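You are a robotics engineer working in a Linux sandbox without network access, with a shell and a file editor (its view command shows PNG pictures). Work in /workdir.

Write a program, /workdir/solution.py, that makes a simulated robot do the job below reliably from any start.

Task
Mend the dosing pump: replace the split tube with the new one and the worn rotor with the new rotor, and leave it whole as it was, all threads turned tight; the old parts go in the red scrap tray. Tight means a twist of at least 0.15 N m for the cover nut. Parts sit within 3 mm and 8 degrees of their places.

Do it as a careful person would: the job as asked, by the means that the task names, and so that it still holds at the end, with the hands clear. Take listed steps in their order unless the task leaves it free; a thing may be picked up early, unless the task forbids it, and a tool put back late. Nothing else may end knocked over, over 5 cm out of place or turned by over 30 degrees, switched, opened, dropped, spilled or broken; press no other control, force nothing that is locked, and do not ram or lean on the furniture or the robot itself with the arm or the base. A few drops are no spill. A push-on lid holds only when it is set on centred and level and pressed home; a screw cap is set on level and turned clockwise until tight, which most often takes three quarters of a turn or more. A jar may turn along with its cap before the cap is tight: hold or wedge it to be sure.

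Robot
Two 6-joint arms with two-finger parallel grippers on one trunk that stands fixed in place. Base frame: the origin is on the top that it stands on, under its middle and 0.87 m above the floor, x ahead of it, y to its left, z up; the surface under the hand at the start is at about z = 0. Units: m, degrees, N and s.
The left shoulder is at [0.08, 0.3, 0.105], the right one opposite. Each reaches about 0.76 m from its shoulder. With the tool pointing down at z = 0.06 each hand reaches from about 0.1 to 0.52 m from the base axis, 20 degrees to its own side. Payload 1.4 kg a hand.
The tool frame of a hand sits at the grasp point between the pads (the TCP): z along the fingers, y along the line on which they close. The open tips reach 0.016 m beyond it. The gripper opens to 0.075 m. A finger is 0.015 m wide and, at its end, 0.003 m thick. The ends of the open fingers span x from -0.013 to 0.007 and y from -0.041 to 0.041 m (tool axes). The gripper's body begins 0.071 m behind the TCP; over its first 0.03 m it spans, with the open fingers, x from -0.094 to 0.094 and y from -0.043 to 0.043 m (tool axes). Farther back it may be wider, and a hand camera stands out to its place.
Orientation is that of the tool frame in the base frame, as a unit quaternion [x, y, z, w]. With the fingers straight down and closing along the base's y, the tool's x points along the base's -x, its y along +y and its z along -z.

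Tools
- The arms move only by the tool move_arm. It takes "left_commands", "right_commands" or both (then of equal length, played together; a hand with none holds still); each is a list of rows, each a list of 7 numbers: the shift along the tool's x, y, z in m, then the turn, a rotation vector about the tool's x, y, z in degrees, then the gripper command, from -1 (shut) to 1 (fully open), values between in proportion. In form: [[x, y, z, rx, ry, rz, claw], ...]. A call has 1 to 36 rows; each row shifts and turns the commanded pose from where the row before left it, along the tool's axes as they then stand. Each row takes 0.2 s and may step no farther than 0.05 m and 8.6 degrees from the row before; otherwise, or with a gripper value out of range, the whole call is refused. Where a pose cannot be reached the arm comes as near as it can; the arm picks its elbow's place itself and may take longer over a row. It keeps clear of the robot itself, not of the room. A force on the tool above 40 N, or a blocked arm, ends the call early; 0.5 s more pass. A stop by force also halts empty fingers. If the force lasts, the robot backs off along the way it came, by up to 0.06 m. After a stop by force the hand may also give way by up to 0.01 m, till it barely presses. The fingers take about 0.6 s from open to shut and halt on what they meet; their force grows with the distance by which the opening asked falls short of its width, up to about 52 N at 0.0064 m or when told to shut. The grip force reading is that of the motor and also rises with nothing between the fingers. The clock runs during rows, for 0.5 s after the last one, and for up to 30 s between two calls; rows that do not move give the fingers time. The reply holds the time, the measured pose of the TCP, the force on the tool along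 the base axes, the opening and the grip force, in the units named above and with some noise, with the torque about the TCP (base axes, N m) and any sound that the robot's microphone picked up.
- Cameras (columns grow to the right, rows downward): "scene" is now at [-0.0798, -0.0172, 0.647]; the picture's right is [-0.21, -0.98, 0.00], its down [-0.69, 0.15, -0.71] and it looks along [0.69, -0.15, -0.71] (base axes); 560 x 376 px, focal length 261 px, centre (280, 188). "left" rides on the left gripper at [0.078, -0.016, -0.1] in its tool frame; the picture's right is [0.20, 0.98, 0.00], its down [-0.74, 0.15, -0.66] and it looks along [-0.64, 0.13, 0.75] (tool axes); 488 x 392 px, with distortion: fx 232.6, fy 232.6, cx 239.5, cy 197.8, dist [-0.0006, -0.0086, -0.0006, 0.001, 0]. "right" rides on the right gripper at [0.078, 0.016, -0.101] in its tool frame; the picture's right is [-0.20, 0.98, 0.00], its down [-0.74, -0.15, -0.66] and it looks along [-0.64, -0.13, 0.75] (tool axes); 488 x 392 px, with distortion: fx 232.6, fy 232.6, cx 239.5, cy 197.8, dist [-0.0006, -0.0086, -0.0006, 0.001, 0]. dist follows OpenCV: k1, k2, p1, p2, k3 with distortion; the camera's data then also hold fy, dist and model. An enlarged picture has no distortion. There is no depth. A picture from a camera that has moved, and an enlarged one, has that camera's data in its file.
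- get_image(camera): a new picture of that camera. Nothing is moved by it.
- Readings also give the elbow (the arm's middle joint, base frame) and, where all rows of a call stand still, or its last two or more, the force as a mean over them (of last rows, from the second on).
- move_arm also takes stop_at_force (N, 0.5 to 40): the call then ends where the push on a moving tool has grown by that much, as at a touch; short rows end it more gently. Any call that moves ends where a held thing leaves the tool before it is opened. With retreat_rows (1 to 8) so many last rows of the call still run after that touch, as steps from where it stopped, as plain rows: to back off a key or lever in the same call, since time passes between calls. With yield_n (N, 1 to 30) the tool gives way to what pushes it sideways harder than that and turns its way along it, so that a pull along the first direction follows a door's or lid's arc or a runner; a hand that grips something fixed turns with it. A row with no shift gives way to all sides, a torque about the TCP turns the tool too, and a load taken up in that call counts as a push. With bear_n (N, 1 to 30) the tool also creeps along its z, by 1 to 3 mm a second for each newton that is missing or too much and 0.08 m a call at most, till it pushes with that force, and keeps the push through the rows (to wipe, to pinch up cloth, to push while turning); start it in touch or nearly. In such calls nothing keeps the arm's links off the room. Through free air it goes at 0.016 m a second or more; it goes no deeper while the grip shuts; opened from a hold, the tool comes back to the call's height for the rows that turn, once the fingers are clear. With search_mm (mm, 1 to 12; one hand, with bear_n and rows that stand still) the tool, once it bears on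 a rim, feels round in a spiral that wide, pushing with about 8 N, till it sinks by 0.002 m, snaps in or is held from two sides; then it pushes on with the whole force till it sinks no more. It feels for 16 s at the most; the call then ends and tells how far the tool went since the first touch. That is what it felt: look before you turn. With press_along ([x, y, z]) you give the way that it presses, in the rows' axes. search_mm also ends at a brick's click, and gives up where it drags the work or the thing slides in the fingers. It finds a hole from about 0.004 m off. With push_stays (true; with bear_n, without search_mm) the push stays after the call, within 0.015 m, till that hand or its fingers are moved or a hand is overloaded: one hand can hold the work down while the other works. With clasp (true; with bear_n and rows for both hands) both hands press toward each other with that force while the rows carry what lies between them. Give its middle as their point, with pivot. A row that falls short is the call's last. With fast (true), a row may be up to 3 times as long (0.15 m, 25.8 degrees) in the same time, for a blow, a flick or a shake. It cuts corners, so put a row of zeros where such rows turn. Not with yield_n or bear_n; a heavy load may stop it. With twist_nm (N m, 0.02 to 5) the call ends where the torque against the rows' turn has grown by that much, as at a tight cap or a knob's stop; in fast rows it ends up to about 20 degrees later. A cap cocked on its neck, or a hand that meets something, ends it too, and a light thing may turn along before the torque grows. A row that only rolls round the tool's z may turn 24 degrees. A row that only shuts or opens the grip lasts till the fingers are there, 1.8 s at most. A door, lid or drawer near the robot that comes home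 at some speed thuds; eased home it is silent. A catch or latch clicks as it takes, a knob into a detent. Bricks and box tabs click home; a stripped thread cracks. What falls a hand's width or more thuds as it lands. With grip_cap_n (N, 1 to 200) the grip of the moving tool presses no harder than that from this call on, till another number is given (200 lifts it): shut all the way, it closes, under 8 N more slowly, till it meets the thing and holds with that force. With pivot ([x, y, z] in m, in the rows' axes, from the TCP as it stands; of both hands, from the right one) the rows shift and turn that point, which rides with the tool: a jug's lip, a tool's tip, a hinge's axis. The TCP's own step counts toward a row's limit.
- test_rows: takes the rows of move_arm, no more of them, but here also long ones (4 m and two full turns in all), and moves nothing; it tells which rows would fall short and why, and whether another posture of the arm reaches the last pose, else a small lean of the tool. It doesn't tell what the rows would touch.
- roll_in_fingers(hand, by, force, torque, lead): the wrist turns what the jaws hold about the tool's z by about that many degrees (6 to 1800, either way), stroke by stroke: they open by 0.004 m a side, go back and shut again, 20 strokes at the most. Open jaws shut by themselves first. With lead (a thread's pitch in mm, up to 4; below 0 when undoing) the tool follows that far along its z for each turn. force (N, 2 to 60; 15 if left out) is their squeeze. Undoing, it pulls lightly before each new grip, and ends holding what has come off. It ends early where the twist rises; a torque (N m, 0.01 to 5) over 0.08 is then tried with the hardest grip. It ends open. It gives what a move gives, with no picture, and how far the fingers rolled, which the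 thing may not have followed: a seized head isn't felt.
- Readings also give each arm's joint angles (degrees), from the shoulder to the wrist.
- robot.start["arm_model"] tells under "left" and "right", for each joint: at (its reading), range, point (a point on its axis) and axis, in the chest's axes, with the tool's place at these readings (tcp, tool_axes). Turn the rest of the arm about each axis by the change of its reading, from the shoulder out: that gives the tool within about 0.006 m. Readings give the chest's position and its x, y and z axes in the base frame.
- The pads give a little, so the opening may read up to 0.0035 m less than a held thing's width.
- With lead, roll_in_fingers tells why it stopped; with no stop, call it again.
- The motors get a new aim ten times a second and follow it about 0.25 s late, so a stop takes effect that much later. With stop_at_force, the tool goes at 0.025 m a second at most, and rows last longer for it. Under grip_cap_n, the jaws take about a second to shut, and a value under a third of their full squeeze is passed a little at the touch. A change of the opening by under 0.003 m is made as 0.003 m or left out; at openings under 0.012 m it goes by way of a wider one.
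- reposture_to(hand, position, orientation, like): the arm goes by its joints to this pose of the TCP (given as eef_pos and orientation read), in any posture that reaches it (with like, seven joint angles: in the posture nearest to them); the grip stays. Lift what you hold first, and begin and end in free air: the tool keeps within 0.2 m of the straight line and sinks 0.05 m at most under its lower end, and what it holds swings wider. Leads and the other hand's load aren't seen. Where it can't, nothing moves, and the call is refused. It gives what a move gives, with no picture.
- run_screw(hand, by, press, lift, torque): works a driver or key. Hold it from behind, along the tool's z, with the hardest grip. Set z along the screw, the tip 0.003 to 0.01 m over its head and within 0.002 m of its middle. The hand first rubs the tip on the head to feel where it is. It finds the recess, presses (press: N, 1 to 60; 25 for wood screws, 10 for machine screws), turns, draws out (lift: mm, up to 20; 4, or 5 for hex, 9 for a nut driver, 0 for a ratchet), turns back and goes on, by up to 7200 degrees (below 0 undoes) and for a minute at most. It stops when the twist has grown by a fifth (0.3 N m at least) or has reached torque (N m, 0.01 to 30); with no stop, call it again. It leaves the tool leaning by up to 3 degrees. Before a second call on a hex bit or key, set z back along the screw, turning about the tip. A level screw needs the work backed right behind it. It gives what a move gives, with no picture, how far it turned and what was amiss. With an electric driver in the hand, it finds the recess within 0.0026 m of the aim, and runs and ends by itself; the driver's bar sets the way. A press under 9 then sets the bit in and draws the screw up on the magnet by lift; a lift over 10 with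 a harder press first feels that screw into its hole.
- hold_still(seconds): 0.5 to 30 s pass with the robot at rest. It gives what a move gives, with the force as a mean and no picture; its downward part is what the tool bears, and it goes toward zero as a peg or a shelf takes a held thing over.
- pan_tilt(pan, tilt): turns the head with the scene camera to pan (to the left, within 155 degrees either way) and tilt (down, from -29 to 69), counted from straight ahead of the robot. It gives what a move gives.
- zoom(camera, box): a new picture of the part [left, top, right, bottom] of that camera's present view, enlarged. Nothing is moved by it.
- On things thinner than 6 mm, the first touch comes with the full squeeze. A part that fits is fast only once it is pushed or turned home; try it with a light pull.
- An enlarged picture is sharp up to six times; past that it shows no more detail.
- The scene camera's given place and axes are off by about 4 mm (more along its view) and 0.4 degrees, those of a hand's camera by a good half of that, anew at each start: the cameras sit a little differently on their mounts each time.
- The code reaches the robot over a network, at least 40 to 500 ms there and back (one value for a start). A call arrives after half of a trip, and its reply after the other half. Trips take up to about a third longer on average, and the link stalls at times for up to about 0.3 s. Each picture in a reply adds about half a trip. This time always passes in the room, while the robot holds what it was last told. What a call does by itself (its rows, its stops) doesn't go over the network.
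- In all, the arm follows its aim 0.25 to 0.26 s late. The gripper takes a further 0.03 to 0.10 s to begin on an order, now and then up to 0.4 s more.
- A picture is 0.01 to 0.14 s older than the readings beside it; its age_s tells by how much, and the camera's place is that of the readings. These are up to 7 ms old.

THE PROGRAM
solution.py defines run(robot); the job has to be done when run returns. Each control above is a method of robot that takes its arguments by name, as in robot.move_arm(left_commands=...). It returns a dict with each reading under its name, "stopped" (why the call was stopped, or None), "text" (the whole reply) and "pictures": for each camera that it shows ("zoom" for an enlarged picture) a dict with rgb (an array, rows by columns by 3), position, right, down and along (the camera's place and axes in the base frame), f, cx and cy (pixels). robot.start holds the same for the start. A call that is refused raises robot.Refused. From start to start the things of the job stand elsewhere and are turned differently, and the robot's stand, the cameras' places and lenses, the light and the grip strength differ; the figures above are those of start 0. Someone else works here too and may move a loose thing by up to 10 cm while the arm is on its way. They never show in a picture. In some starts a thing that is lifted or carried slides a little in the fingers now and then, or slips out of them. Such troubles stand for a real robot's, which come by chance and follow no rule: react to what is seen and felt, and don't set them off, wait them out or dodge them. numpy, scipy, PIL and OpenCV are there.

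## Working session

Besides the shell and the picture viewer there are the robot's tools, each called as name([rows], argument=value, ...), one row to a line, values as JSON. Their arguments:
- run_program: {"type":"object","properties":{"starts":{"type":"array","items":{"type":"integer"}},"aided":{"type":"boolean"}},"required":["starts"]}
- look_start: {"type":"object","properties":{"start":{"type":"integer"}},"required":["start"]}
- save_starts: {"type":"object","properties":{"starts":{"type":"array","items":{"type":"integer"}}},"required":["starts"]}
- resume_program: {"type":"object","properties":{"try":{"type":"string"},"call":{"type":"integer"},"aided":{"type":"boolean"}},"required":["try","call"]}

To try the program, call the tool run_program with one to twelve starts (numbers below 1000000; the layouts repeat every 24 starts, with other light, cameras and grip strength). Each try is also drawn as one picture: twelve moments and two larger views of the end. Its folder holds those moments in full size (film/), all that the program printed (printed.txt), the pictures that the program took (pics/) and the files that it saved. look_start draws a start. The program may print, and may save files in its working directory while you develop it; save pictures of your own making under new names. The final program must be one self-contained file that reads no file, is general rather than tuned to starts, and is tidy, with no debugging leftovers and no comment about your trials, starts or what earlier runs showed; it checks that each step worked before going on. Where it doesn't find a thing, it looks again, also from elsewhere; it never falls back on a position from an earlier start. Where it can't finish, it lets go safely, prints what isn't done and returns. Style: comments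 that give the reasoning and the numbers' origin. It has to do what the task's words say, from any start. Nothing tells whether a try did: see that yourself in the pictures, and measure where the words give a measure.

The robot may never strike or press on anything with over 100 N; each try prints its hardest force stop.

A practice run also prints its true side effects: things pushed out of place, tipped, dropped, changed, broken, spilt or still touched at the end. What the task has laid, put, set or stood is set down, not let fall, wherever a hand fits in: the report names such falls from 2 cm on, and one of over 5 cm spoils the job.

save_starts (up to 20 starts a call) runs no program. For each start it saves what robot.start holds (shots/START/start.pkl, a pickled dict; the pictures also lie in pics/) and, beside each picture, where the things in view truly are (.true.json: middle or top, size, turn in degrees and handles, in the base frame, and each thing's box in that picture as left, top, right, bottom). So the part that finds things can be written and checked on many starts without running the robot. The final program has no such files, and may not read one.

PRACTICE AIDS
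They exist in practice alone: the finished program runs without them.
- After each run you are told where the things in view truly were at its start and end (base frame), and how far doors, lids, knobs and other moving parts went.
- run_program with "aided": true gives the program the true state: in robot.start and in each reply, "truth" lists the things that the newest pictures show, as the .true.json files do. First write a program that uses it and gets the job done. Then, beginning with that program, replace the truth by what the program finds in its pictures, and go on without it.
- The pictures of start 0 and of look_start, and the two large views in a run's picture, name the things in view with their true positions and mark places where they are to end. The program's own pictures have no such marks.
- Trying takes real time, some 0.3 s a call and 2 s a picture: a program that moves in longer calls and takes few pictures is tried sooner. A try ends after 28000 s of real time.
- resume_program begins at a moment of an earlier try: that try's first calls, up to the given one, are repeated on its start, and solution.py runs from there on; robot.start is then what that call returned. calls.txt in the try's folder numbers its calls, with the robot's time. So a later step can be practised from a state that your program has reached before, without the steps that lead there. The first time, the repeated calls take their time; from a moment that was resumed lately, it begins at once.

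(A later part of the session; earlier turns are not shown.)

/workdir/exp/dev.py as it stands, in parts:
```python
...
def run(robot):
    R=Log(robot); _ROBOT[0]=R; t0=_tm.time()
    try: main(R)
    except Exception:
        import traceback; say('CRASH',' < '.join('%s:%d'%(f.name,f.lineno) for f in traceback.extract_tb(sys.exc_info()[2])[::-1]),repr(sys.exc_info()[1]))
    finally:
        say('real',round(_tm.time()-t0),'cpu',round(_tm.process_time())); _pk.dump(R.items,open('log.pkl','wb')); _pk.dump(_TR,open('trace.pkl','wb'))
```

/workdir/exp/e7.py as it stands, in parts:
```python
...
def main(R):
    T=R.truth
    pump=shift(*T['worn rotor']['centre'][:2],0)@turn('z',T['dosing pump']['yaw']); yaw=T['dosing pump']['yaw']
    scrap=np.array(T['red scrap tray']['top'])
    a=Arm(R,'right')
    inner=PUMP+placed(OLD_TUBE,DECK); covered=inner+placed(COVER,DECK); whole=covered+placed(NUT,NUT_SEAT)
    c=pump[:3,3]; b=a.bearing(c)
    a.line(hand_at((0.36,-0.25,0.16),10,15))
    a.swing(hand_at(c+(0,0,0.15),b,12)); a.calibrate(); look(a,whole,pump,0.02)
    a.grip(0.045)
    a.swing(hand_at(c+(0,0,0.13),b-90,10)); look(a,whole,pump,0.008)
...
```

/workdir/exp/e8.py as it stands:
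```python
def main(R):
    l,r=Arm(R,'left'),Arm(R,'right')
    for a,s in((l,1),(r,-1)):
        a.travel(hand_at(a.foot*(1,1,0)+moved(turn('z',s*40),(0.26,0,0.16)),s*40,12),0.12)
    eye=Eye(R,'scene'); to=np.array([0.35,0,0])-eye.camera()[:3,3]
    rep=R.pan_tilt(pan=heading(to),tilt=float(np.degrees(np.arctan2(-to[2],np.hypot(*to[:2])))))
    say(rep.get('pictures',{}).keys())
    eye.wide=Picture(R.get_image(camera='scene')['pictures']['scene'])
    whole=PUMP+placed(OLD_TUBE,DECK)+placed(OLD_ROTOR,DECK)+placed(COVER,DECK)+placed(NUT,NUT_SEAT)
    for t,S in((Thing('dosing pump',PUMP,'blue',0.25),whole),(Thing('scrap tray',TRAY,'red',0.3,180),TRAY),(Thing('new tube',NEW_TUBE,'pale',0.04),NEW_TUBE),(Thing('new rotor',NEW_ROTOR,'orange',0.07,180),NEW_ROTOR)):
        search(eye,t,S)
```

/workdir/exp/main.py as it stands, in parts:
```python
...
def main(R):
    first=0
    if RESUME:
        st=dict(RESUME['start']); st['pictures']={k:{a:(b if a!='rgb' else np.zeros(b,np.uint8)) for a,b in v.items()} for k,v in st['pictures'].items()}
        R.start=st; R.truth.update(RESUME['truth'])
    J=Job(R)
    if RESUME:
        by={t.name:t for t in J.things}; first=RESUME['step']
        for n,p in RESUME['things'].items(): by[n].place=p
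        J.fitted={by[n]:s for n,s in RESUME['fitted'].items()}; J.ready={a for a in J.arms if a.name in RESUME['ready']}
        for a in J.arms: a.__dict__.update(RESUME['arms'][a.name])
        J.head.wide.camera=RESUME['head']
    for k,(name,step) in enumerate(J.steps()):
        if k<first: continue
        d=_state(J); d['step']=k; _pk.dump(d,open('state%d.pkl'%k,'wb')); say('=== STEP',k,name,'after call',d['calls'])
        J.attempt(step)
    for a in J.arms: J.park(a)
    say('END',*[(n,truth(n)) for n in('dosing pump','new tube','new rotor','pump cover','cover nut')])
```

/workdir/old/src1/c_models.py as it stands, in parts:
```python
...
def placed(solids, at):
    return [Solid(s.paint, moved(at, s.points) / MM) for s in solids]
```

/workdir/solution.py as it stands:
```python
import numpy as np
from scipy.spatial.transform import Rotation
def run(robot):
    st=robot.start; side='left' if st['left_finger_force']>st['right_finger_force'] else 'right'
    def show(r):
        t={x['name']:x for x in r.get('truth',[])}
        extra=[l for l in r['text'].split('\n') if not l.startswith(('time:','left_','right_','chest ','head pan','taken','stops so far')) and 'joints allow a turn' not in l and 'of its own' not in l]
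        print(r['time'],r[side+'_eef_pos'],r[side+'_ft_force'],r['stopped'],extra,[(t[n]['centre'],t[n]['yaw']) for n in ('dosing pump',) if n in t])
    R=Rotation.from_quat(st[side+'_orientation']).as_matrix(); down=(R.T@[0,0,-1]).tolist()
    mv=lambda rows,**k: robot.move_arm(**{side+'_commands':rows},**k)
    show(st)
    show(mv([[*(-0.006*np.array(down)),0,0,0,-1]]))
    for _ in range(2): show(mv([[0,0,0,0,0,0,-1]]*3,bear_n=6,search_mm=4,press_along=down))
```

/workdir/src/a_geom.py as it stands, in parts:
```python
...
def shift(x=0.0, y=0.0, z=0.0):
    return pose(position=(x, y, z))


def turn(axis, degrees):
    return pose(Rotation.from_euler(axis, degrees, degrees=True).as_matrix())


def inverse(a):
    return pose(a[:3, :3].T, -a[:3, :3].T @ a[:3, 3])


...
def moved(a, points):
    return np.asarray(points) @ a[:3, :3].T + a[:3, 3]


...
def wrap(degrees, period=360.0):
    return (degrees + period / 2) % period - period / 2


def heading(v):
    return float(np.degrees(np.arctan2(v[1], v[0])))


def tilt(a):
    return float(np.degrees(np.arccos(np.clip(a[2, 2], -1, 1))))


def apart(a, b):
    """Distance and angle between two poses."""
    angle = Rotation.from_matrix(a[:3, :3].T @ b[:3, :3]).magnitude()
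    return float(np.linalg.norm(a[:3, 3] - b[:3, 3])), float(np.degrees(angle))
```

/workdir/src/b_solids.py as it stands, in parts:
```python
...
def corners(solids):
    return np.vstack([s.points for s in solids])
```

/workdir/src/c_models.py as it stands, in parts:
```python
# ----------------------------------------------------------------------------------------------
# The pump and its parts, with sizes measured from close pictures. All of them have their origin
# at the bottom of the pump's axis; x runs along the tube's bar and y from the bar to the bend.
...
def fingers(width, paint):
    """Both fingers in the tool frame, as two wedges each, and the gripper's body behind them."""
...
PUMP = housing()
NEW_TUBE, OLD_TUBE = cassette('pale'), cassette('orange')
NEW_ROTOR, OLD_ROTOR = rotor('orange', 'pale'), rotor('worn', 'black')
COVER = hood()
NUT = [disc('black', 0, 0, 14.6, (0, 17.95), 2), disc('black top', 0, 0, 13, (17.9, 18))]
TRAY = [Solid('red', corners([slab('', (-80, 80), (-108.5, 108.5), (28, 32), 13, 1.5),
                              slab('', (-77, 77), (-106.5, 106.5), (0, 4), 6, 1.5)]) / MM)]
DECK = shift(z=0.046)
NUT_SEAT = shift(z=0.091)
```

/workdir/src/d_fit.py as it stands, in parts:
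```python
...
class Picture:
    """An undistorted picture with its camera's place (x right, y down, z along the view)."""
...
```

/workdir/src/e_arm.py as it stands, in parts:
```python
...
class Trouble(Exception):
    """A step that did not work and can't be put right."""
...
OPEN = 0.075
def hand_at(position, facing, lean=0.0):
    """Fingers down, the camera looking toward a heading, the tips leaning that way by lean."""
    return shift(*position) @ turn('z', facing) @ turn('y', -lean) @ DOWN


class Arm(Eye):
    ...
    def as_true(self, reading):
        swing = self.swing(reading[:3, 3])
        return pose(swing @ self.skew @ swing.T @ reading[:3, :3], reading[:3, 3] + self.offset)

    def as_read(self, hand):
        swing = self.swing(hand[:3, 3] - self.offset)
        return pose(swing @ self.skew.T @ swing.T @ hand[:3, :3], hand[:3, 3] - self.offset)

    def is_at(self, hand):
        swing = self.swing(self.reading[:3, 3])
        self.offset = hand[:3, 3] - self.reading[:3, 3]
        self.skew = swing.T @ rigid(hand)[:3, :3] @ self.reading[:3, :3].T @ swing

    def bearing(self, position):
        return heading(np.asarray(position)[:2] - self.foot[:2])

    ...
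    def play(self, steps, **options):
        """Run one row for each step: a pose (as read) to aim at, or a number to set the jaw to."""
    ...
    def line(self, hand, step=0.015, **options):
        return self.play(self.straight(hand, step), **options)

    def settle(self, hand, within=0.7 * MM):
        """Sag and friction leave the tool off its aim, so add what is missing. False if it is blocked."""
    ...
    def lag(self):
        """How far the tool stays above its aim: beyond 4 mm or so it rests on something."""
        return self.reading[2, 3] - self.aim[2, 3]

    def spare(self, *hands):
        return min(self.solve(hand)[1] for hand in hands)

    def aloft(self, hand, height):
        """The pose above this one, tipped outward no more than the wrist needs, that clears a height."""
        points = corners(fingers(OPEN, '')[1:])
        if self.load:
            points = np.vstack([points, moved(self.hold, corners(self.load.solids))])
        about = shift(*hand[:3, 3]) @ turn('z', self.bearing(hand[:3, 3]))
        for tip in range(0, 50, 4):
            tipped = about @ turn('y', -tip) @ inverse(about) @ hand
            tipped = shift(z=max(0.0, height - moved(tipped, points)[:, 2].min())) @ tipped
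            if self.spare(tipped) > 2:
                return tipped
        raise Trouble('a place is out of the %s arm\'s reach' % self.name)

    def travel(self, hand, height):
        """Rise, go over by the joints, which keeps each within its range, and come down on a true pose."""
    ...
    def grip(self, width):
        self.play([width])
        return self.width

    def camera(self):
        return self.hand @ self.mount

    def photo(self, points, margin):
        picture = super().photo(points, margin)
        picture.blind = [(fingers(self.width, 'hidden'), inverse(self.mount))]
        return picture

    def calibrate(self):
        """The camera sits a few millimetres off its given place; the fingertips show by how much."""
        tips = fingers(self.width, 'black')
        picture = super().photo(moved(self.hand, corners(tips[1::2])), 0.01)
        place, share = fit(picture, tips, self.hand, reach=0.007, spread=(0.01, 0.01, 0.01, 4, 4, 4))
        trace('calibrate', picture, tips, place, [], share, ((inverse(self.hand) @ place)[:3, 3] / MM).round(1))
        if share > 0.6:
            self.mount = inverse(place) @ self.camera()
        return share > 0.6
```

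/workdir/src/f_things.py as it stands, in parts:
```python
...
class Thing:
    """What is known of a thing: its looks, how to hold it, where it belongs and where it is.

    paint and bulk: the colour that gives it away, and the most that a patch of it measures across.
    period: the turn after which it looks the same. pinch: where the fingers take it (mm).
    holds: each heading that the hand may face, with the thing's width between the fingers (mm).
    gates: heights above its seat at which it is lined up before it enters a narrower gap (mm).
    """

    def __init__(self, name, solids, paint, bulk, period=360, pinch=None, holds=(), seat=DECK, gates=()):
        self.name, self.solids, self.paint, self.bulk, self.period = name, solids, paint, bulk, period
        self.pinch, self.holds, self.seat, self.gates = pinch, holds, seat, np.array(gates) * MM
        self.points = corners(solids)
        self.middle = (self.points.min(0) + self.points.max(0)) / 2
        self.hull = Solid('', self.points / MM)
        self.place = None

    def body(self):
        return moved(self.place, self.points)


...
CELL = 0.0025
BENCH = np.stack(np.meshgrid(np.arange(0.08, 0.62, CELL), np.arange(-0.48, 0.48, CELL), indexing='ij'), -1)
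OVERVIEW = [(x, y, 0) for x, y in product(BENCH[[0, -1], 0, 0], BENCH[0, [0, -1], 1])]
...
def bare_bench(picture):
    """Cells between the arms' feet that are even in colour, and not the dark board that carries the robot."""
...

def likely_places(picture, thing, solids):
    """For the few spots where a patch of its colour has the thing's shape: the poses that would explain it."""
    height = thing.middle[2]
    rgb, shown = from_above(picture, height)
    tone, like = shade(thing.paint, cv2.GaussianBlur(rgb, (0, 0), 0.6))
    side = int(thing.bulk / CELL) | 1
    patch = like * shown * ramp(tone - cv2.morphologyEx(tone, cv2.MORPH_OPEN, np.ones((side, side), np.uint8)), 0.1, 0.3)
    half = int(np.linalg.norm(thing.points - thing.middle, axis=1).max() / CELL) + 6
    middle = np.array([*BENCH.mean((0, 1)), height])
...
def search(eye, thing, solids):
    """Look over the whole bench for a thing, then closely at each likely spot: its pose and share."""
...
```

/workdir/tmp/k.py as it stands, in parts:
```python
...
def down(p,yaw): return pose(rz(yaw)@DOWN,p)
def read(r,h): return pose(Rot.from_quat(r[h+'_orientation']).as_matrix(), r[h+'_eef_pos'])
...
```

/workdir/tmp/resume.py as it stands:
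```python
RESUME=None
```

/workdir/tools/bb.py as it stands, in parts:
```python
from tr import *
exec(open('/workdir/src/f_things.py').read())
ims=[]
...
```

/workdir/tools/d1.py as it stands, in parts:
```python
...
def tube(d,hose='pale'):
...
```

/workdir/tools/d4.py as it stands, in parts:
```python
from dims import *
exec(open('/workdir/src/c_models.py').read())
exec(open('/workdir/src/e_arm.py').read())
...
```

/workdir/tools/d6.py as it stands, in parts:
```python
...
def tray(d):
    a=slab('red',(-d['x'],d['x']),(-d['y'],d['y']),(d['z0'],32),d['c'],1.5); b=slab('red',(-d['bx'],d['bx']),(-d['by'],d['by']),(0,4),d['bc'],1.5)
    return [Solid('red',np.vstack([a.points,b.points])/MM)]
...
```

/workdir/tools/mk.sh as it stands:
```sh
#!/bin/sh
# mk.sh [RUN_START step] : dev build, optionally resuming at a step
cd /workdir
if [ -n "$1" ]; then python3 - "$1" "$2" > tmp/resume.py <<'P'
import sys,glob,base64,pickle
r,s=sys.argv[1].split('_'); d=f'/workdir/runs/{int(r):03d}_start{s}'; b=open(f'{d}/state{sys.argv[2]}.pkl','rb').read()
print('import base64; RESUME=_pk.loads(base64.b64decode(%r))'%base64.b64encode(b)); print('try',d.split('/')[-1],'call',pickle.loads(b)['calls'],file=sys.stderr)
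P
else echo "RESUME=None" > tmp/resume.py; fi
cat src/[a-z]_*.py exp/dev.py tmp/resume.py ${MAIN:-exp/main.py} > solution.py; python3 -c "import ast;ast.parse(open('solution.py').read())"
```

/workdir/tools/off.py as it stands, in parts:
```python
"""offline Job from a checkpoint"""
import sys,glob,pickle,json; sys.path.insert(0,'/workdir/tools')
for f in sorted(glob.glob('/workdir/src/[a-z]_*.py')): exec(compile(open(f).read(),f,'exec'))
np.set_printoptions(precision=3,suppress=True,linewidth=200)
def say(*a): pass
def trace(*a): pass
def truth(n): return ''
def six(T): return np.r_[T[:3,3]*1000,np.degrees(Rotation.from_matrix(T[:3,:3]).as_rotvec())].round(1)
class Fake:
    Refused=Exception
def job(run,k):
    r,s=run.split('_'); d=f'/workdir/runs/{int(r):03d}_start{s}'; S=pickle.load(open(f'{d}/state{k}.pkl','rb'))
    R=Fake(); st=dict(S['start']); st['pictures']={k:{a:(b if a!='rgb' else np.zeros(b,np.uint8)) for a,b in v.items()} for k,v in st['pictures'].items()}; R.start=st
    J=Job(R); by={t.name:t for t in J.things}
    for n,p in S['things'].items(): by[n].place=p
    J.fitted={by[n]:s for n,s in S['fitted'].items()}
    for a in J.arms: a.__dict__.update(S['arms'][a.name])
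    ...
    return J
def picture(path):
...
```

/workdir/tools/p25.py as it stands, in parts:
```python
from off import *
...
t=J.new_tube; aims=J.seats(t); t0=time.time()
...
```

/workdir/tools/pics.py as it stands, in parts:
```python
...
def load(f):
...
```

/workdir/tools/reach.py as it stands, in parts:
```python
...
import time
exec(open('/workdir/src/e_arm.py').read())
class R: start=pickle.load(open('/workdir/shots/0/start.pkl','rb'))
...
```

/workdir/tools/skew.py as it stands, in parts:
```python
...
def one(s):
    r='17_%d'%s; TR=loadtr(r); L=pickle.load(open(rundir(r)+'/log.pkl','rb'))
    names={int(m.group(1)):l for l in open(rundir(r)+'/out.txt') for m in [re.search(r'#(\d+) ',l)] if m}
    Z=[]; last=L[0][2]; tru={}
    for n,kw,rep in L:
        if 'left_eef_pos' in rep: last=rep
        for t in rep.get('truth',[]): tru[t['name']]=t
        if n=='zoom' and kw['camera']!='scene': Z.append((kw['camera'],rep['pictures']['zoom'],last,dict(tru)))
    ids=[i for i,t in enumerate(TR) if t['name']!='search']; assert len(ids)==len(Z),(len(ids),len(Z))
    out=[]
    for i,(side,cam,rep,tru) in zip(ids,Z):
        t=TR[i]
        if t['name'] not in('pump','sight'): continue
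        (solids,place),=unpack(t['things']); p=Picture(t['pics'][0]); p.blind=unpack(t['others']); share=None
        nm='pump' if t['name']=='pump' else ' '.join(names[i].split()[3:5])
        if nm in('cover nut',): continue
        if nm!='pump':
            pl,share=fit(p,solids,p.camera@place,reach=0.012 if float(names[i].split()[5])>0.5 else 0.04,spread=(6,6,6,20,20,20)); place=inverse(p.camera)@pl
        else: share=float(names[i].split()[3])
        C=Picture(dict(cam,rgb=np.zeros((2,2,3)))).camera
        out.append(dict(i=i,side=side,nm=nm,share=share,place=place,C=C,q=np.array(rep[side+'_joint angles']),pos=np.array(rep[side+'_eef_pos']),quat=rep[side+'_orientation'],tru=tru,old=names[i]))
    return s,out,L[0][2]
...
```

```bash
cd /workdir && cat > src/g_job.py <<'P'


# ----------------------------------------------------------------------------------------------
# The job.
# ----------------------------------------------------------------------------------------------

class Missed(Exception):
    """A step went wrong in a way that a fresh look at that thing, if one is named, and a new try can mend."""

    def __init__(self, thing=None):
        super().__init__()
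        self.thing = thing


PINCH = 0.008  # the pads hold a thing this far beyond the TCP
STUD_TOP = 0.102
ABOVE_ALL = 0.12  # the whole pump is 0.109 high
LEANS = (0, 6, 12, 18, 24, 30, -8, -16)
# Points on the gripper's body and on its camera, in the tool frame.
BULK = np.array([*product((-45, 0, 45), range(-90, 91, 30), (-68,)), *product((60, 96), (-35, 0, 35), (-80, -125))]) * MM
# The reading of the twist includes about 0.1 N m of the wrist's friction, so this leaves twice the
# 0.15 N m that are asked for. From 0.65 N m on the whole pump would turn on the bench.
TIGHT = 0.45


def grasp_of(thing, facing, lean):
    """The hand's pose in the thing's frame."""
    return hand_at(np.array(thing.pinch) * MM, facing, lean) @ shift(z=-PINCH)


class Job:
    def __init__(self, robot):
        self.robot = robot
        self.head = Eye(robot, 'scene')
        self.right, self.left = self.arms = Arm(robot, 'right'), Arm(robot, 'left')
        # The tube has 1 mm of play. It passes the top of the wall, 13 mm up, held back from it, and
        # then slides down against the wall to pass the ribs behind its bar, 8 mm up.
        by_tab = dict(pinch=(0, -51.5, 27), holds=((0, 11), (180, 11), (90, 26), (270, 26)), gates=((19, -1.3), (10, 0.2)))
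        # The shaft's square begins 22 mm up.
        by_hub = dict(period=180, pinch=(0, 0, 17), holds=((0, 20), (180, 20)), gates=((27, 0),))
        self.pump = Thing('dosing pump', PUMP, 'blue', 0.25)
        self.tray = Thing('scrap tray', TRAY, 'red', 0.3, period=180)
        self.new_tube = Thing('new tube', NEW_TUBE, 'pale', 0.04, **by_tab)
        self.old_tube = Thing('split tube', OLD_TUBE, 'orange', 0.04, **by_tab)
        self.new_rotor = Thing('new rotor', NEW_ROTOR, 'orange', 0.07, **by_hub)
        self.old_rotor = Thing('worn rotor', OLD_ROTOR, 'black', 0.07, **by_hub)
        # The cover's hole meets the stud 28 mm up and its skirt the wall 13 mm up; the nut meets the stud 11 mm up.
        self.cover = Thing('pump cover', COVER, 'blue', 0.06, pinch=(0, 0, 41.5), gates=((34, 0), (18, 0)),
                           holds=[(90 + turned, 38) for turned in sorted(range(-160, 181, 20), key=abs)])
        self.nut = Thing('cover nut', NUT, 'black', 0.05, period=10, pinch=(0, 0, 11), seat=NUT_SEAT, gates=((17, 0),),
                         holds=[(facing, 29) for facing in range(0, 360, 20)])
        self.things = (self.pump, self.tray, self.new_tube, self.old_tube, self.new_rotor, self.old_rotor, self.cover,
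                       self.nut)
        self.fitted = {thing: thing.seat for thing in (self.old_tube, self.old_rotor, self.cover, self.nut)}
        self.ready = set()
        self.shunned = []  # poses of a hand at which its arm was blocked

    # Looking ----------------------------------------------------------------------------------

    def assembly(self, but=None):
        return PUMP + [solid for thing, seat in self.fitted.items() if thing is not but
                       for solid in placed(thing.solids, seat)]

    def holder(self, thing):
        return next((arm for arm in self.arms if arm.load is thing), None)

    def where(self, thing):
        arm = self.holder(thing)
        if arm:
            return arm.hand @ arm.hold
        return self.pump.place @ self.fitted[thing] if thing in self.fitted else thing.place

    def loose(self, *but):
        """The things that lie on the bench, as far as they have been found."""
        return [thing for thing in self.things
                if thing.place is not None and thing not in (*self.fitted, *but) and not self.holder(thing)]

    def park(self, arm):
        """Beside the bench, out of the head's view and of the other arm's way."""
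        facing = 40 * np.sign(arm.foot[1])
        rest = hand_at(arm.foot * (1, 1, 0) + moved(turn('z', facing), (0.26, 0, 0.16)), facing, 12)
        if apart(arm.hand, rest)[0] > 0.03:
            arm.travel(rest, ABOVE_ALL)

    def find(self, thing):
        for arm in self.arms:
            self.park(arm)
        place, share = search(self.head, thing, self.assembly() if thing is self.pump else thing.solids)
        if share < 0.5:
            raise Trouble('the %s is not to be found' % thing.name)
        thing.place = place

    def sight_pump(self, arm, reach=0.004):
        """Learn from the pump where the hand truly is."""
        place, share = arm.look(self.assembly(), self.pump.place, arm.carried(), reach, (6, 6, 6, 15, 15, 15))
        say('pump', share, six(inverse(self.pump.place) @ place))
        if share < 0.5:
            raise Missed(self.pump)
        arm.is_at(self.pump.place @ inverse(place) @ arm.hand)

    def sight(self, arm, thing, reach=0.004):
        """Renew where a thing is for this hand."""
        if thing in self.fitted:
            return self.sight_pump(arm, reach)
        place, share = arm.look(thing.solids, thing.place, arm.carried(), reach, (2, 2, 8, 15, 15, 6))
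        say('sight', thing.name, share, six(inverse(thing.place) @ place))
        if share < 0.5:
            raise Missed(thing)
        thing.place = place

    def sight_load(self, arm):
        """Renew how the thing sits in the fingers, as it may have slid."""
        self.check_load(arm)
        guess = arm.hand @ arm.hold
        place, share = arm.look(arm.load.solids, guess, [(self.assembly(), self.pump.place)], 0.004, (1, 1, 1, 2, 2, 2))
        say('load', arm.load.name, share, six(inverse(guess) @ place))
        if share > 0.45:
            arm.hold = inverse(arm.hand) @ place

    def check_seated(self, arm, thing):
        """Look at a fitted part by itself. If it isn't home, note how it sits and have it taken again."""
        self.sight_pump(arm)
        others = [(self.assembly(thing), self.pump.place)]
        place, share = arm.look(thing.solids, self.where(thing), others, 0.004, (2, 2, 2, 2, 2, 4))
        distance, angle = apart(self.where(thing), place)
        say('seated', thing.name, share, six(inverse(self.where(thing)) @ place), truth(thing.name), truth('dosing pump'))
        if share > 0.5 and (distance > 0.003 or angle > 6):
            self.fitted[thing] = inverse(self.pump.place) @ place
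            raise Missed()

    def get_ready(self, arm):
        """Clear the way for an arm; the first time, it also checks its camera and its readings."""
        self.park(self.left if arm is self.right else self.right)
        if arm in self.ready:
            return
        axis = self.pump.place[:3, 3]
        for aside in (0, 35, -35):
            arm.travel(arm.aloft(hand_at(axis, arm.bearing(axis) + aside), 0.14), 0.135)
            if arm.calibrate():
                break
        self.sight_pump(arm, 0.03)
        self.ready.add(arm)

    # Planning ---------------------------------------------------------------------------------

    def free_spots(self, thing, near):
        """Places on the bare bench with room for a thing, the best first."""
        for arm in self.arms:
            self.park(arm)
        overview = self.head.photo(OVERVIEW, 0.03)
        bare = bare_bench(overview)
        if thing in self.loose():
            bare |= covered(overview, thing.body(), 0.012)
        for other in self.loose(thing):
            bare &= 1 - covered(overview, other.body() * (1, 1, 0), 0)
        free = cv2.distanceTransform(np.pad(bare, 1), cv2.DIST_L2, 5)[1:-1, 1:-1] * CELL
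        way = np.linalg.norm(BENCH - near[:2], axis=2)
        spots = []
        for turned in range(-150, 181, 30):
            lying = turn('z', heading(self.where(thing)[:3, 0]) + turned) @ shift(*-thing.middle[:2])
            shape = np.zeros((61, 61), np.uint8)
            cv2.fillConvexPoly(shape, cv2.convexHull(np.int32(moved(lying, thing.points)[:, 1::-1] / CELL + 30.5)), 1)
            room = cv2.erode(free, shape)
            # 3 cm all round is plenty, and wider stretches are better kept for what comes later.
            cost = np.maximum(6 * (0.03 - room), 0.7 * (room - 0.03)) + abs(turned) / 3000 + way / 3
            cost[room < 0.008] = np.inf
            for _ in range(12):
                if np.isfinite(cost.min()):
                    spot = BENCH[np.unravel_index(cost.argmin(), cost.shape)]
                    spots.append((cost.min(), shift(*spot) @ lying))
                    cost[np.linalg.norm(BENCH - spot, axis=2) < 0.04] = np.inf
        return [spot for _, spot in sorted(spots, key=lambda one: one[0])]

    def scrap_spots(self, thing):
        """Places on the scrap tray's floor, which is 4 mm up, those with most room round them first."""
        others = [moved(inverse(self.tray.place), other.body())[:, :2] for other in self.loose(thing, self.tray, self.pump)]
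        spots = []
        for x, y, yaw in product((-0.03, 0, 0.03), np.arange(-0.075, 0.076, 0.015), range(0, 360, 30)):
            spot = shift(x, y, 0.004) @ turn('z', yaw) @ shift(*-thing.middle[:2])
            rim = cv2.convexHull(moved(spot, thing.points)[:, :2].astype(np.float32))
            room = (TRAY_FLOOR - np.abs(rim[:, 0])).min()
            for point in np.vstack([*others, (1, 1)])[::15]:
                room = min(room, -cv2.pointPolygonTest(rim, tuple(map(float, point)), True))
            # The rotor goes first, and to one end, which leaves room for the tube.
            if room > 0.006 and (thing is self.old_tube or abs(y) > 0.055):
                spots.append((room, self.tray.place @ spot))
        return [spot for _, spot in sorted(spots, key=lambda one: -one[0])]

    def seats(self, thing):
        return [self.pump.place @ thing.seat @ turn('z', yaw) for yaw in range(0, 360, thing.period)]

    def headroom(self, place):
        """How far a thing has to go straight up from a place: off the stud, or over the tray's rim."""
        if np.linalg.norm((place - self.pump.place)[:2, 3]) < 0.02:
            return max(STUD_TOP + 0.006 - place[2, 3], 0.01)
        return 0.045

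    def serves(self, arm, thing, place, grasp):
        """Whether an arm can take or leave a thing there with that grasp, and touch nothing else."""
        hand = place @ grasp
        points = moved(hand, BULK)
        # The hand keeps off the bench, the arm's own foot and the leaflet that stands at the far side.
        if points[:, 2].min() < 0.02 or np.linalg.norm((points - arm.foot)[:, :2], axis=1).min() < 0.075 \
                or points[:, 0].max() > 0.6:
            return False
        if any(np.all(np.less(apart(hand, other), (0.03, 10))) for other in self.shunned):
            return False
        return arm.spare(hand, shift(z=self.headroom(place)) @ hand) > 4 and all(
            other.hull.gap(moved(inverse(self.where(other)), points)).min() > 0.004
            for other in (*self.loose(), *self.fitted) if other is not thing)

    def grasps(self, thing, place, leans):
        """Each arm, grasp and width that serve at a place: the nearer arm first, then the least lean."""
        arms = sorted(self.arms, key=lambda arm: np.linalg.norm(place[:3, 3] - arm.foot))
        ways = [(arm, grasp_of(thing, facing, lean), width * MM)
                for arm, lean, (facing, width) in product(arms, leans, thing.holds)]
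        return [way for way in ways if self.serves(way[0], thing, place, way[1])]

    def plan(self, thing, ways, goals):
        """The first of these ways that serves at a goal too, and that goal; None if there is none."""
        for first in range(0, len(goals), 12):
            for way, goal in product(ways, goals[first:first + 12]):
                if self.serves(way[0], thing, goal, way[1]):
                    return *way, goal
        return None

    # Taking and leaving -----------------------------------------------------------------------

    def reach_round(self, arm, thing, grasp, width):
        """Bring the open fingers round a thing, looking again on the way down."""
        self.get_ready(arm)
        arm.grip(min(OPEN, width + 0.02))
        over = max(self.headroom(self.where(thing)), 0.03)
        just_over = thing.points[:, 2].max() - thing.pinch[2] * MM + 0.012
        for height, reach in ((over, 0.03), (just_over, 0.004), (0, 0.004)):
            start = self.where(thing)
            hand = shift(z=height) @ start @ grasp
            if not (arm.travel(hand, ABOVE_ALL) if height == over else arm.settle(hand)):
                self.shunned.append(start @ grasp)
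                raise Missed(thing)
            self.sight(arm, thing, reach)
            if apart(start, self.where(thing))[0] > reach + 0.005:  # it has been moved
                raise Missed()
        arm.settle(self.where(thing) @ grasp)

    def take(self, arm, thing, width):
        if abs(arm.grip(0) - width) > 0.004:
            raise Missed(thing)
        thing.place = self.where(thing)
        self.fitted.pop(thing, None)
        arm.load, arm.hold, arm.bite = thing, inverse(arm.hand) @ thing.place, arm.width
        arm.hold[1, 3] -= moved(arm.hold, np.array(thing.pinch) * MM)[1]  # the fingers centre what they close on
        arm.line(shift(z=self.headroom(thing.place)) @ arm.as_true(arm.aim), step=0.006)
        say('lifted', thing.name, arm.lag(), arm.width, truth(thing.name))
        self.check_load(arm)

    def check_load(self, arm):
        if arm.width < arm.bite - 0.004:
            thing, arm.load = arm.load, None
            say('LOST', thing.name, truth(thing.name))
            raise Missed(thing)

    def let_go(self, arm):
        """Ease the push, open just enough to clear the thing, and rise."""
        arm.line(shift(z=arm.lag() - 0.002) @ arm.as_true(arm.aim))
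        thing, arm.load = arm.load, None
        thing.place = arm.hand @ arm.hold
        arm.grip(min(OPEN, arm.bite + 0.016))
        arm.line(shift(z=max(self.headroom(thing.place), 0.03)) @ arm.hand, step=0.01)

    def carry(self, arm, place):
        arrived = arm.travel(place @ inverse(arm.hold), STUD_TOP + 0.01)
        self.check_load(arm)
        if not arrived:
            self.shunned.append(shift(z=-self.headroom(place)) @ place @ inverse(arm.hold))
            raise Missed()

    def set_down(self, arm, goal, base=None):
        """Lower the load by feel; base is the thing that it goes into, which gets a last look."""
        thing = arm.load
        self.carry(arm, shift(z=0.045) @ goal)
        self.sight_load(arm)
        if base:
            within = inverse(base.place) @ goal
            self.sight(arm, base, 0.025)
            goal = base.place @ within
        arm.settle(shift(z=0.012) @ goal @ inverse(arm.hold), 0.0015)
        for depth in np.arange(0, 0.025, 0.006):
            arm.line(shift(z=-depth) @ goal @ inverse(arm.hold), step=0.004)
            if arm.lag() > 0.005:
                break
        self.check_load(arm)
        self.let_go(arm)
        self.sight(arm, thing, 0.008)
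        say('set', thing.name, six(inverse(goal) @ thing.place), truth(thing.name))

    # Fitting parts ----------------------------------------------------------------------------

    def over_seat(self, arm, seat, height):
        return self.pump.place @ shift(z=height) @ seat @ inverse(arm.hold)

    def off_seat(self, arm, seat):
        return inverse(self.pump.place @ seat) @ arm.hand @ arm.hold

    def line_up(self, arm, seat, height):
        """Look at the pump and the load, and correct, until there is little left to correct."""
        for reach in (0.012, 0.004, 0.004, 0.004):
            self.sight_pump(arm, reach)
            self.sight_load(arm)
            off = self.off_seat(arm, seat)
            say('line up', height, six(off))
            arm.settle(self.over_seat(arm, seat, height), 0.5 * MM)
            if np.hypot(*off[:2, 3]) < 0.0015 and apart(off, np.eye(4))[1] < 1:
                break

    def sink(self, arm, seat, height):
        """Ease the load down to a height above its seat. True if it got there.

        Each step aims 4 mm lower, about 3 N for these soft arms, and adds sideways what the last one
        missed. While the load is caught, the aim winds outward in a spiral of up to 2.4 mm.
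        """
        trim, caught = np.zeros(2), 0
        level = self.off_seat(arm, seat)[2, 3]
        while caught < 36:
            aside = 0.4 * MM * np.sqrt(caught) * np.array([np.cos(caught * 0.8), np.sin(caught * 0.8)])
            target = self.over_seat(arm, shift(*aside) @ seat, max(level - 0.004, height - 0.002) - caught * 0.1 * MM)
            arm.line(shift(*trim) @ target)
            self.check_load(arm)
            trim = np.clip(trim + (target - arm.hand)[:2, 3], -0.005, 0.005)
            now = self.off_seat(arm, seat)[2, 3]
            say('  sink', caught, six(self.off_seat(arm, seat)), trim * 1000, arm.force)
            if now < height + 0.002:
                say('sunk', height, caught)
                return True
            level, caught = (now, 0) if now < level - 0.001 else (level, caught + 1)
        say('CAUGHT', height, level)
        return False

    def lower_in(self, arm, seat, end=0.0):
        """From above the stud through each gate down to end, above the seat. True if it got there."""
        thing = arm.load
        over = self.headroom(self.pump.place @ seat)
        self.carry(arm, self.pump.place @ shift(z=over) @ seat)
        if over > thing.gates[0, 0] + 0.01:
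            self.line_up(arm, seat, over)
            arm.line(self.over_seat(arm, seat, thing.gates[0, 0]), step=0.005)
        for (gate, back), below in zip(thing.gates, [*thing.gates[1:, 0], end]):
            self.line_up(arm, shift(y=back) @ seat, gate)
            if not self.sink(arm, shift(y=back) @ seat, below):
                return False
        return True

    def insert(self, arm, goal):
        thing, seat = arm.load, inverse(self.pump.place) @ goal
        if not self.lower_in(arm, seat):
            raise Missed()
        arm.line(shift(z=-0.008) @ arm.as_true(arm.aim), step=0.004)  # press it home with about 7 N
        self.let_go(arm)
        self.fitted[thing] = seat
        self.check_seated(arm, thing)

    # The nut ----------------------------------------------------------------------------------

    def on_nut(self, facing, lean, height):
        return self.pump.place @ NUT_SEAT @ shift(z=height) @ grasp_of(self.nut, facing, lean)

    def stroke(self, arm):
        """The lean, and the first and last heading, of the longest anticlockwise turn that the wrist allows.

        The nut stands up to 7 mm above its seat while it turns, and is tried by a pull at the last heading.
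        """
        ahead = arm.bearing(self.pump.place[:3, 3]) - heading(self.pump.place[:3, 0])
        options = []
        for lean in range(0, 26, 4):
            back, on = (list(takewhile(lambda facing: arm.spare(self.on_nut(facing, lean, height)) > 2,
                                       ahead + side * np.arange(4, 113, 8))) for side, height in ((-1, 0.008), (1, 0.017)))
            options.append((lean, min(back, default=ahead), max(on, default=ahead)))
        return max(options, key=lambda option: option[2] - option[1] - 1.6 * option[0])

    def nut_height(self):
        return self.fitted[self.nut][2, 3] - NUT_SEAT[2, 3] if self.nut in self.fitted else 0.002

    def facing(self, arm, lean, first, last):
        """The hand's present heading on the nut, counted like those of the stroke."""
        middle = (first + last) / 2
        return middle + wrap(heading((inverse(self.pump.place) @ arm.hand)[:3, 1]) - 90 - middle)

    def arc(self, arm, stroke, end, step):
        """Steps round the nut from the present heading to end."""
        start = self.facing(arm, *stroke)
        return [arm.as_read(self.on_nut(facing, stroke[0], self.nut_height()))
                for facing in np.linspace(start, end, int(abs(end - start) / step) + 2)[1:]]

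    def turned_nut(self, degrees):
        """Keep count of how high the nut stands: its thread rises 1 mm in a turn."""
        self.fitted[self.nut] = NUT_SEAT @ shift(z=np.clip(self.nut_height() + degrees / 360 * MM, 0, 0.007))

    def reach_nut(self, arm):
        self.get_ready(arm)
        lean, first, last = stroke = self.stroke(arm)
        say('stroke', lean, last - first)
        self.reach_round(arm, self.nut, grasp_of(self.nut, (first + last) / 2, lean), 0.029)
        return stroke

    def grip_nut(self, arm, stroke, facing, look):
        """Open, go round to a heading and shut there. The pump creeps a little, so look at times."""
        arm.play([0.044, *self.arc(arm, stroke, facing, 20)], fast=True)
        if look:
            self.sight_pump(arm)
        arm.settle(self.on_nut(facing, stroke[0], self.nut_height()), 0.0012)
        if abs(arm.grip(0) - 0.029) > 0.004:
            raise Missed(self.pump)

    def comes_off(self, arm):
        """Try the nut by aiming 10 mm higher, which the soft arm turns into a pull of 7 N at most.

        The arm's give can look like a rise, so a likely one is pulled farther and measured against the pump.
        """
        level, start = arm.reading[2, 3], shift(z=arm.lag()) @ arm.aim
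        arm.play([shift(z=0.005) @ start, shift(z=0.01) @ start])
        say('pull', arm.reading[2, 3] - level, arm.width, truth('cover nut'), truth('dosing pump'))
        if arm.reading[2, 3] - level > 0.0035:
            arm.play([shift(z=0.014) @ start])
            self.sight_pump(arm)
            height = moved(inverse(self.pump.place @ NUT_SEAT) @ arm.hand, (0, 0, PINCH))[2] - self.nut.pinch[2] * MM
            say('PULLED', height, self.nut_height(), truth('cover nut'), truth('dosing pump'))
            if height > 0.0115:
                return True
        arm.play([shift(z=0.005) @ start, start])
        return False

    def unscrew(self, arm):
        lean, first, last = stroke = self.reach_nut(arm)
        for count in range(30):
            self.grip_nut(arm, stroke, first, count % 3 == 2)
            self.turned_nut(last - first)
            arm.play(self.arc(arm, stroke, last, 16), fast=True)
            if self.comes_off(arm):
                del self.fitted[self.nut]
                arm.load, arm.hold, arm.bite = self.nut, inverse(grasp_of(self.nut, last, lean)), 0.029
                return self.check_load(arm)
        raise Trouble('the nut does not come off')

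    def start_thread(self, arm, goal):
        """Set the nut on the stud, 6 mm above its seat, and turn it under a light push until it holds."""
        lean, first, last = self.stroke(arm)
        seats = [NUT_SEAT @ turn('z', facing - heading(inverse(arm.hold)[:3, 1]) + 90)
                 for facing in np.arange(last, first - 1, -8)]
        if not self.lower_in(arm, seats[0], 0.006):
            raise Missed()
        arm.line(self.over_seat(arm, seats[0], 0.001))
        arm.play([arm.as_read(self.over_seat(arm, seat, 0.001)) for seat in seats[1:]], twist_nm=TIGHT)
        self.check_load(arm)
        if self.comes_off(arm):
            raise Missed()
        self.let_go(arm)
        self.fitted[self.nut] = NUT_SEAT @ shift(z=0.006)

    def turn_in(self, arm, stroke):
        """One clockwise stroke. Where it meets resistance it goes on by 3 degrees at a time, reading
        the twist at rest, since a stop on torque can come from friction too. True once the nut is tight."""
        lean, first, last = stroke
        self.turned_nut(first - last)
        while self.facing(arm, *stroke) > first + 10:
            if not arm.play(self.arc(arm, stroke, first, 8), twist_nm=0.25)['stopped']:
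                break
            for step in self.arc(arm, stroke, first, 3)[:16]:
                arm.play([step])
                say('cinch', arm.twist, truth('cover nut'), truth('dosing pump'))
                if arm.twist > TIGHT:
                    return True
        return False

    def tighten(self):
        arm = self.right
        stroke = self.reach_nut(arm)
        for count in range(30):
            self.grip_nut(arm, stroke, stroke[2], count % 3 == 2)
            tight = self.turn_in(arm, stroke)
            say('tighten', count, arm.twist, arm.width, truth('cover nut'), truth('dosing pump'))
            if tight:
                self.fitted[self.nut] = NUT_SEAT
                arm.grip(0.044)
                arm.line(shift(z=0.025) @ arm.hand)
                return self.check_seated(arm, self.nut)
        raise Trouble('the nut does not get tight')

    # The steps --------------------------------------------------------------------------------

    def move(self, thing, goals, finish, leans=LEANS):
        """Take a thing, unless it is held, to one of the places that goals() lists, and finish there."""
        for _ in range(3):
            aims, arm = goals(), self.holder(thing)
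            ways = [(arm, inverse(arm.hold), arm.bite)] if arm else self.grasps(thing, self.where(thing), leans)
            plan, leave = self.plan(thing, ways, aims), finish
            if plan is None and aims:
                # The wrist can't turn that far or the arm can't reach: set it down between and take it anew.
                onward = self.grasps(thing, aims[0], leans)
                stops = [stop for stop in self.free_spots(thing, moved(self.where(thing), thing.middle))
                         if self.plan(thing, onward, [stop])]
                plan, leave = self.plan(thing, ways, stops), self.set_down
            if plan is None:
                break
            arm, grasp, width, goal = plan
            say('plan', thing.name, arm.name, round(heading(grasp[:3, 1]) - 90), round(180 - tilt(grasp)), six(goal), leave is finish)
            if arm.load is None:
                self.reach_round(arm, thing, grasp, width)
                self.take(arm, thing, width)
            leave(arm, goal)
            if leave is finish:
                return
        raise Trouble('the %s is out of reach' % thing.name)

    def back_off(self, arm):
        """Open fingers that carry nothing, and rise straight up clear of everything."""
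        if arm.load is None and arm.jaw == 0:
            arm.grip(min(OPEN, arm.width + 0.016))
        rise = STUD_TOP + 0.006 - moved(arm.hand, arm.lowest())[:, 2].min()
        if rise > 0:
            arm.line(shift(z=rise) @ arm.hand, step=0.006)

    def attempt(self, step):
        for _ in range(8):
            try:
                return step()
            except Missed as missed:
                say('MISSED', missed.thing and missed.thing.name, ' < '.join(f.name for f in __import__('traceback').extract_tb(sys.exc_info()[2])[:1:-1]), missed.thing and truth(missed.thing.name))
                for arm in self.arms:
                    self.back_off(arm)
                if missed.thing:
                    self.find(self.pump if missed.thing in self.fitted else missed.thing)
        raise Trouble('it went wrong again and again')

    def survey(self):
        toward = np.array([*BENCH.mean((0, 1)), 0]) - self.head.camera()[:3, 3]
        self.robot.pan_tilt(pan=heading(toward), tilt=heading((np.hypot(*toward[:2]), -toward[2])))
        self.head.wide = Picture(self.robot.get_image(camera='scene')['pictures']['scene'])
        for thing in (self.pump, self.tray, self.new_tube, self.new_rotor):
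            self.find(thing)

    def put_aside(self, thing):
        """The handiest place for what comes off the pump is 18 cm from it toward the right arm."""
        if thing is self.nut and thing in self.fitted:
            self.unscrew(self.right)
        if thing not in self.loose():
            self.move(thing, lambda: self.free_spots(thing, self.pump.place[:3, 3] + (0, -0.18, 0)), self.set_down)

    def scrapped(self, thing):
        within = moved(inverse(self.tray.place) @ self.where(thing), thing.points)
        return thing in self.loose() and np.all(np.abs(within[:, :2]) < TRAY_FLOOR + 0.01)

    def scrap(self, thing):
        if not self.scrapped(thing):
            self.move(thing, lambda: self.scrap_spots(thing), lambda arm, goal: self.set_down(arm, goal, self.tray))
        if not self.scrapped(thing):
            raise Missed(thing)

    def put_in(self, thing):
        self.move(thing, lambda: self.seats(thing), self.insert)

    def put_nut_on(self):
        self.move(self.nut, lambda: self.seats(self.nut), self.start_thread, [self.stroke(self.right)[0]])

    def steps(self):
        return [('look over the bench', self.survey),
                ('take the nut off', lambda: self.put_aside(self.nut)),
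                ('take the cover off', lambda: self.put_aside(self.cover)),
                ('scrap the worn rotor', lambda: self.scrap(self.old_rotor)),
                ('scrap the split tube', lambda: self.scrap(self.old_tube)),
                ('fit the new tube', lambda: self.put_in(self.new_tube)),
                ('fit the new rotor', lambda: self.put_in(self.new_rotor)),
                ('put the cover on', lambda: self.put_in(self.cover)),
                ('put the nut on', self.put_nut_on),
                ('tighten the nut', self.tighten)]
P
python3 - <<'P'
def sub(f,a,b,n=1):
    s=open(f).read(); assert s.count(a)>=1,(f,a); open(f,'w').write(s.replace(a,b) if n==0 else s.replace(a,b,n))
sub('src/c_models.py',"DECK = shift","TRAY_FLOOR = np.array([0.075, 0.104])  # half its length and width\nDECK = shift")
sub('src/e_arm.py','''    def aloft(self, hand, height):
        """The pose above this one, tipped outward no more than the wrist needs, that clears a height."""
        points = corners(fingers(OPEN, '')[1:])
        if self.load:
            points = np.vstack([points, moved(self.hold, corners(self.load.solids))])
''','''    def lowest(self):
        """The points of the fingers and their load, in the tool frame."""
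        points = corners(fingers(OPEN, '')[1:])
        return np.vstack([points, moved(self.hold, self.load.points)]) if self.load else points

    def aloft(self, hand, height):
        """The pose above this one, tipped outward no more than the wrist needs, that clears a height."""
        points = self.lowest()
''')
sub('src/e_arm.py','''    def calibrate(self):''','''    def carried(self):
        return [(self.load.solids, self.hand @ self.hold)] if self.load else []

    def look(self, solids, guess, others, reach, spread):
        """Fit a thing in a new picture, and if that goes badly in a wider one: its pose and share."""
        best = (guess, 0.0)
        for reach, spread in ((reach, spread), (reach + 0.02, np.maximum(spread, (5, 5, 5, 10, 10, 10)))):
            picture = self.photo(moved(guess, corners(solids)), max(reach, 0.008))
            result = fit(picture, solids, guess, others, reach, spread)
            trace('look', picture, solids, result[0], others, result[1])
            if result[1] > best[1] + 0.05:
                best = result
            if best[1] > 0.68:
                break
        return best

    def calibrate(self):''')
sub('src/f_things.py','''def likely_places(''','''def covered(picture, points, margin):
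    """The cells of the bench that lie behind these points in a picture, or within a margin of that."""
    eye = picture.camera[:3, 3]
    behind = eye + (points - eye) * eye[2] / (eye[2] - points[:, 2:])
    cells = np.zeros(BENCH.shape[:2], np.uint8)
    cv2.fillConvexPoly(cells, cv2.convexHull(np.int32((behind[:, 1::-1] - BENCH[0, 0, ::-1]) / CELL)), 1)
    return cv2.dilate(cells, np.ones((3, 3), np.uint8), iterations=int(margin / CELL))


def likely_places(''')
sub('src/f_things.py',"    gates: heights above its seat at which it is lined up before it enters a narrower gap (mm).","    gates: heights above its seat at which it is lined up before it enters a narrower gap, each with\n    the shift along y at which it goes in best (mm).")
P
tools/mk.sh && cd tools && python3 p25.py | cut -c1-700
```

```text
Traceback (most recent call last):
  File "/workdir/tools/p25.py", line 6, in <module>
    ways=J.grasps(t,t.place); print('start',six(t.place),sh(ways)); onward=J.grasps(t,aims[0]); print('goal',six(aims[0]),sh(onward))
TypeError: Job.grasps() missing 1 required positional argument: 'leans'
```

```bash
cd /workdir && python3 - <<'P'
def sub(f,a,b,n=1):
    s=open(f).read(); assert s.count(a)>=1,(f,a); open(f,'w').write(s.replace(a,b) if n==0 else s.replace(a,b,n))
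f='src/g_job.py'
sub(f,"moved(inverse(self.pump.place @ NUT_SEAT) @ arm.hand, (0, 0, PINCH))[2] - self.nut.pinch[2] * MM","self.off_seat(arm, NUT_SEAT)[2, 3]")
sub(f,"say('PULLED', height, self.nut_height(),","say('PULLED', height,")
sub(f," if self.nut in self.fitted else 0.002","")
sub(f,"""        lean, first, last = stroke = self.reach_nut(arm)
        for count""","""        lean, first, last = stroke = self.reach_nut(arm)
        arm.hold = inverse(grasp_of(self.nut, last, lean))
        for count""")
sub(f,"arm.load, arm.hold, arm.bite = self.nut, inverse(grasp_of(self.nut, last, lean)), 0.029","arm.load, arm.bite = self.nut, 0.029")
sub('tools/p25.py',"J.grasps(t,t.place)","J.grasps(t,t.place,LEANS)"); sub('tools/p25.py',"J.grasps(t,aims[0])","J.grasps(t,aims[0],LEANS)")
P
tools/mk.sh && cd tools && python3 p25.py | tail -1| cut -c1-700
```

```text
[0.403 0.223] 144 18 0 | [0.395 0.225] 114 14 0 | [0.4   0.223] 174 19 4 | [0.385 0.26 ] 144 16 0 | [0.425 0.258] 144 14 0 | [0.393 0.218] 84 13 5 | [0.395 0.218] -156 13 4 | [0.375 0.255] 174 19 4 | [0.39  0.265] 114 14 1 | [0.438 0.238] 174 18 4 | [0.413 0.27 ] 174 19 4 | [0.39  0.215] 54 11 5 | [0.395 0.215] -126 10 6 | [0.393 0.258] 84 13 5 | [0.388 0.258] -156 15 4 | [0.435 0.235] -156 14 4 | [0.388 0.255] 54 10 5 | [0.393 0.225] -96 10 9 | [0.403 0.255] -126 10 5 | [0.4   0.225] 24 7 4 | [0.428 0.278] 84 13 5 | [0.42 0.28] 54 7 5 | [0.428 0.238] 84 13 5 | [0.378 0.263] 24 9 4 | [0.395 0.265] -96 10 9 | [0.39  0.238] -6 12 8 | [0.403 0.235] -66 3 9 | [0.425 0.258] 24 8 4 | [0.425 0.218]
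```

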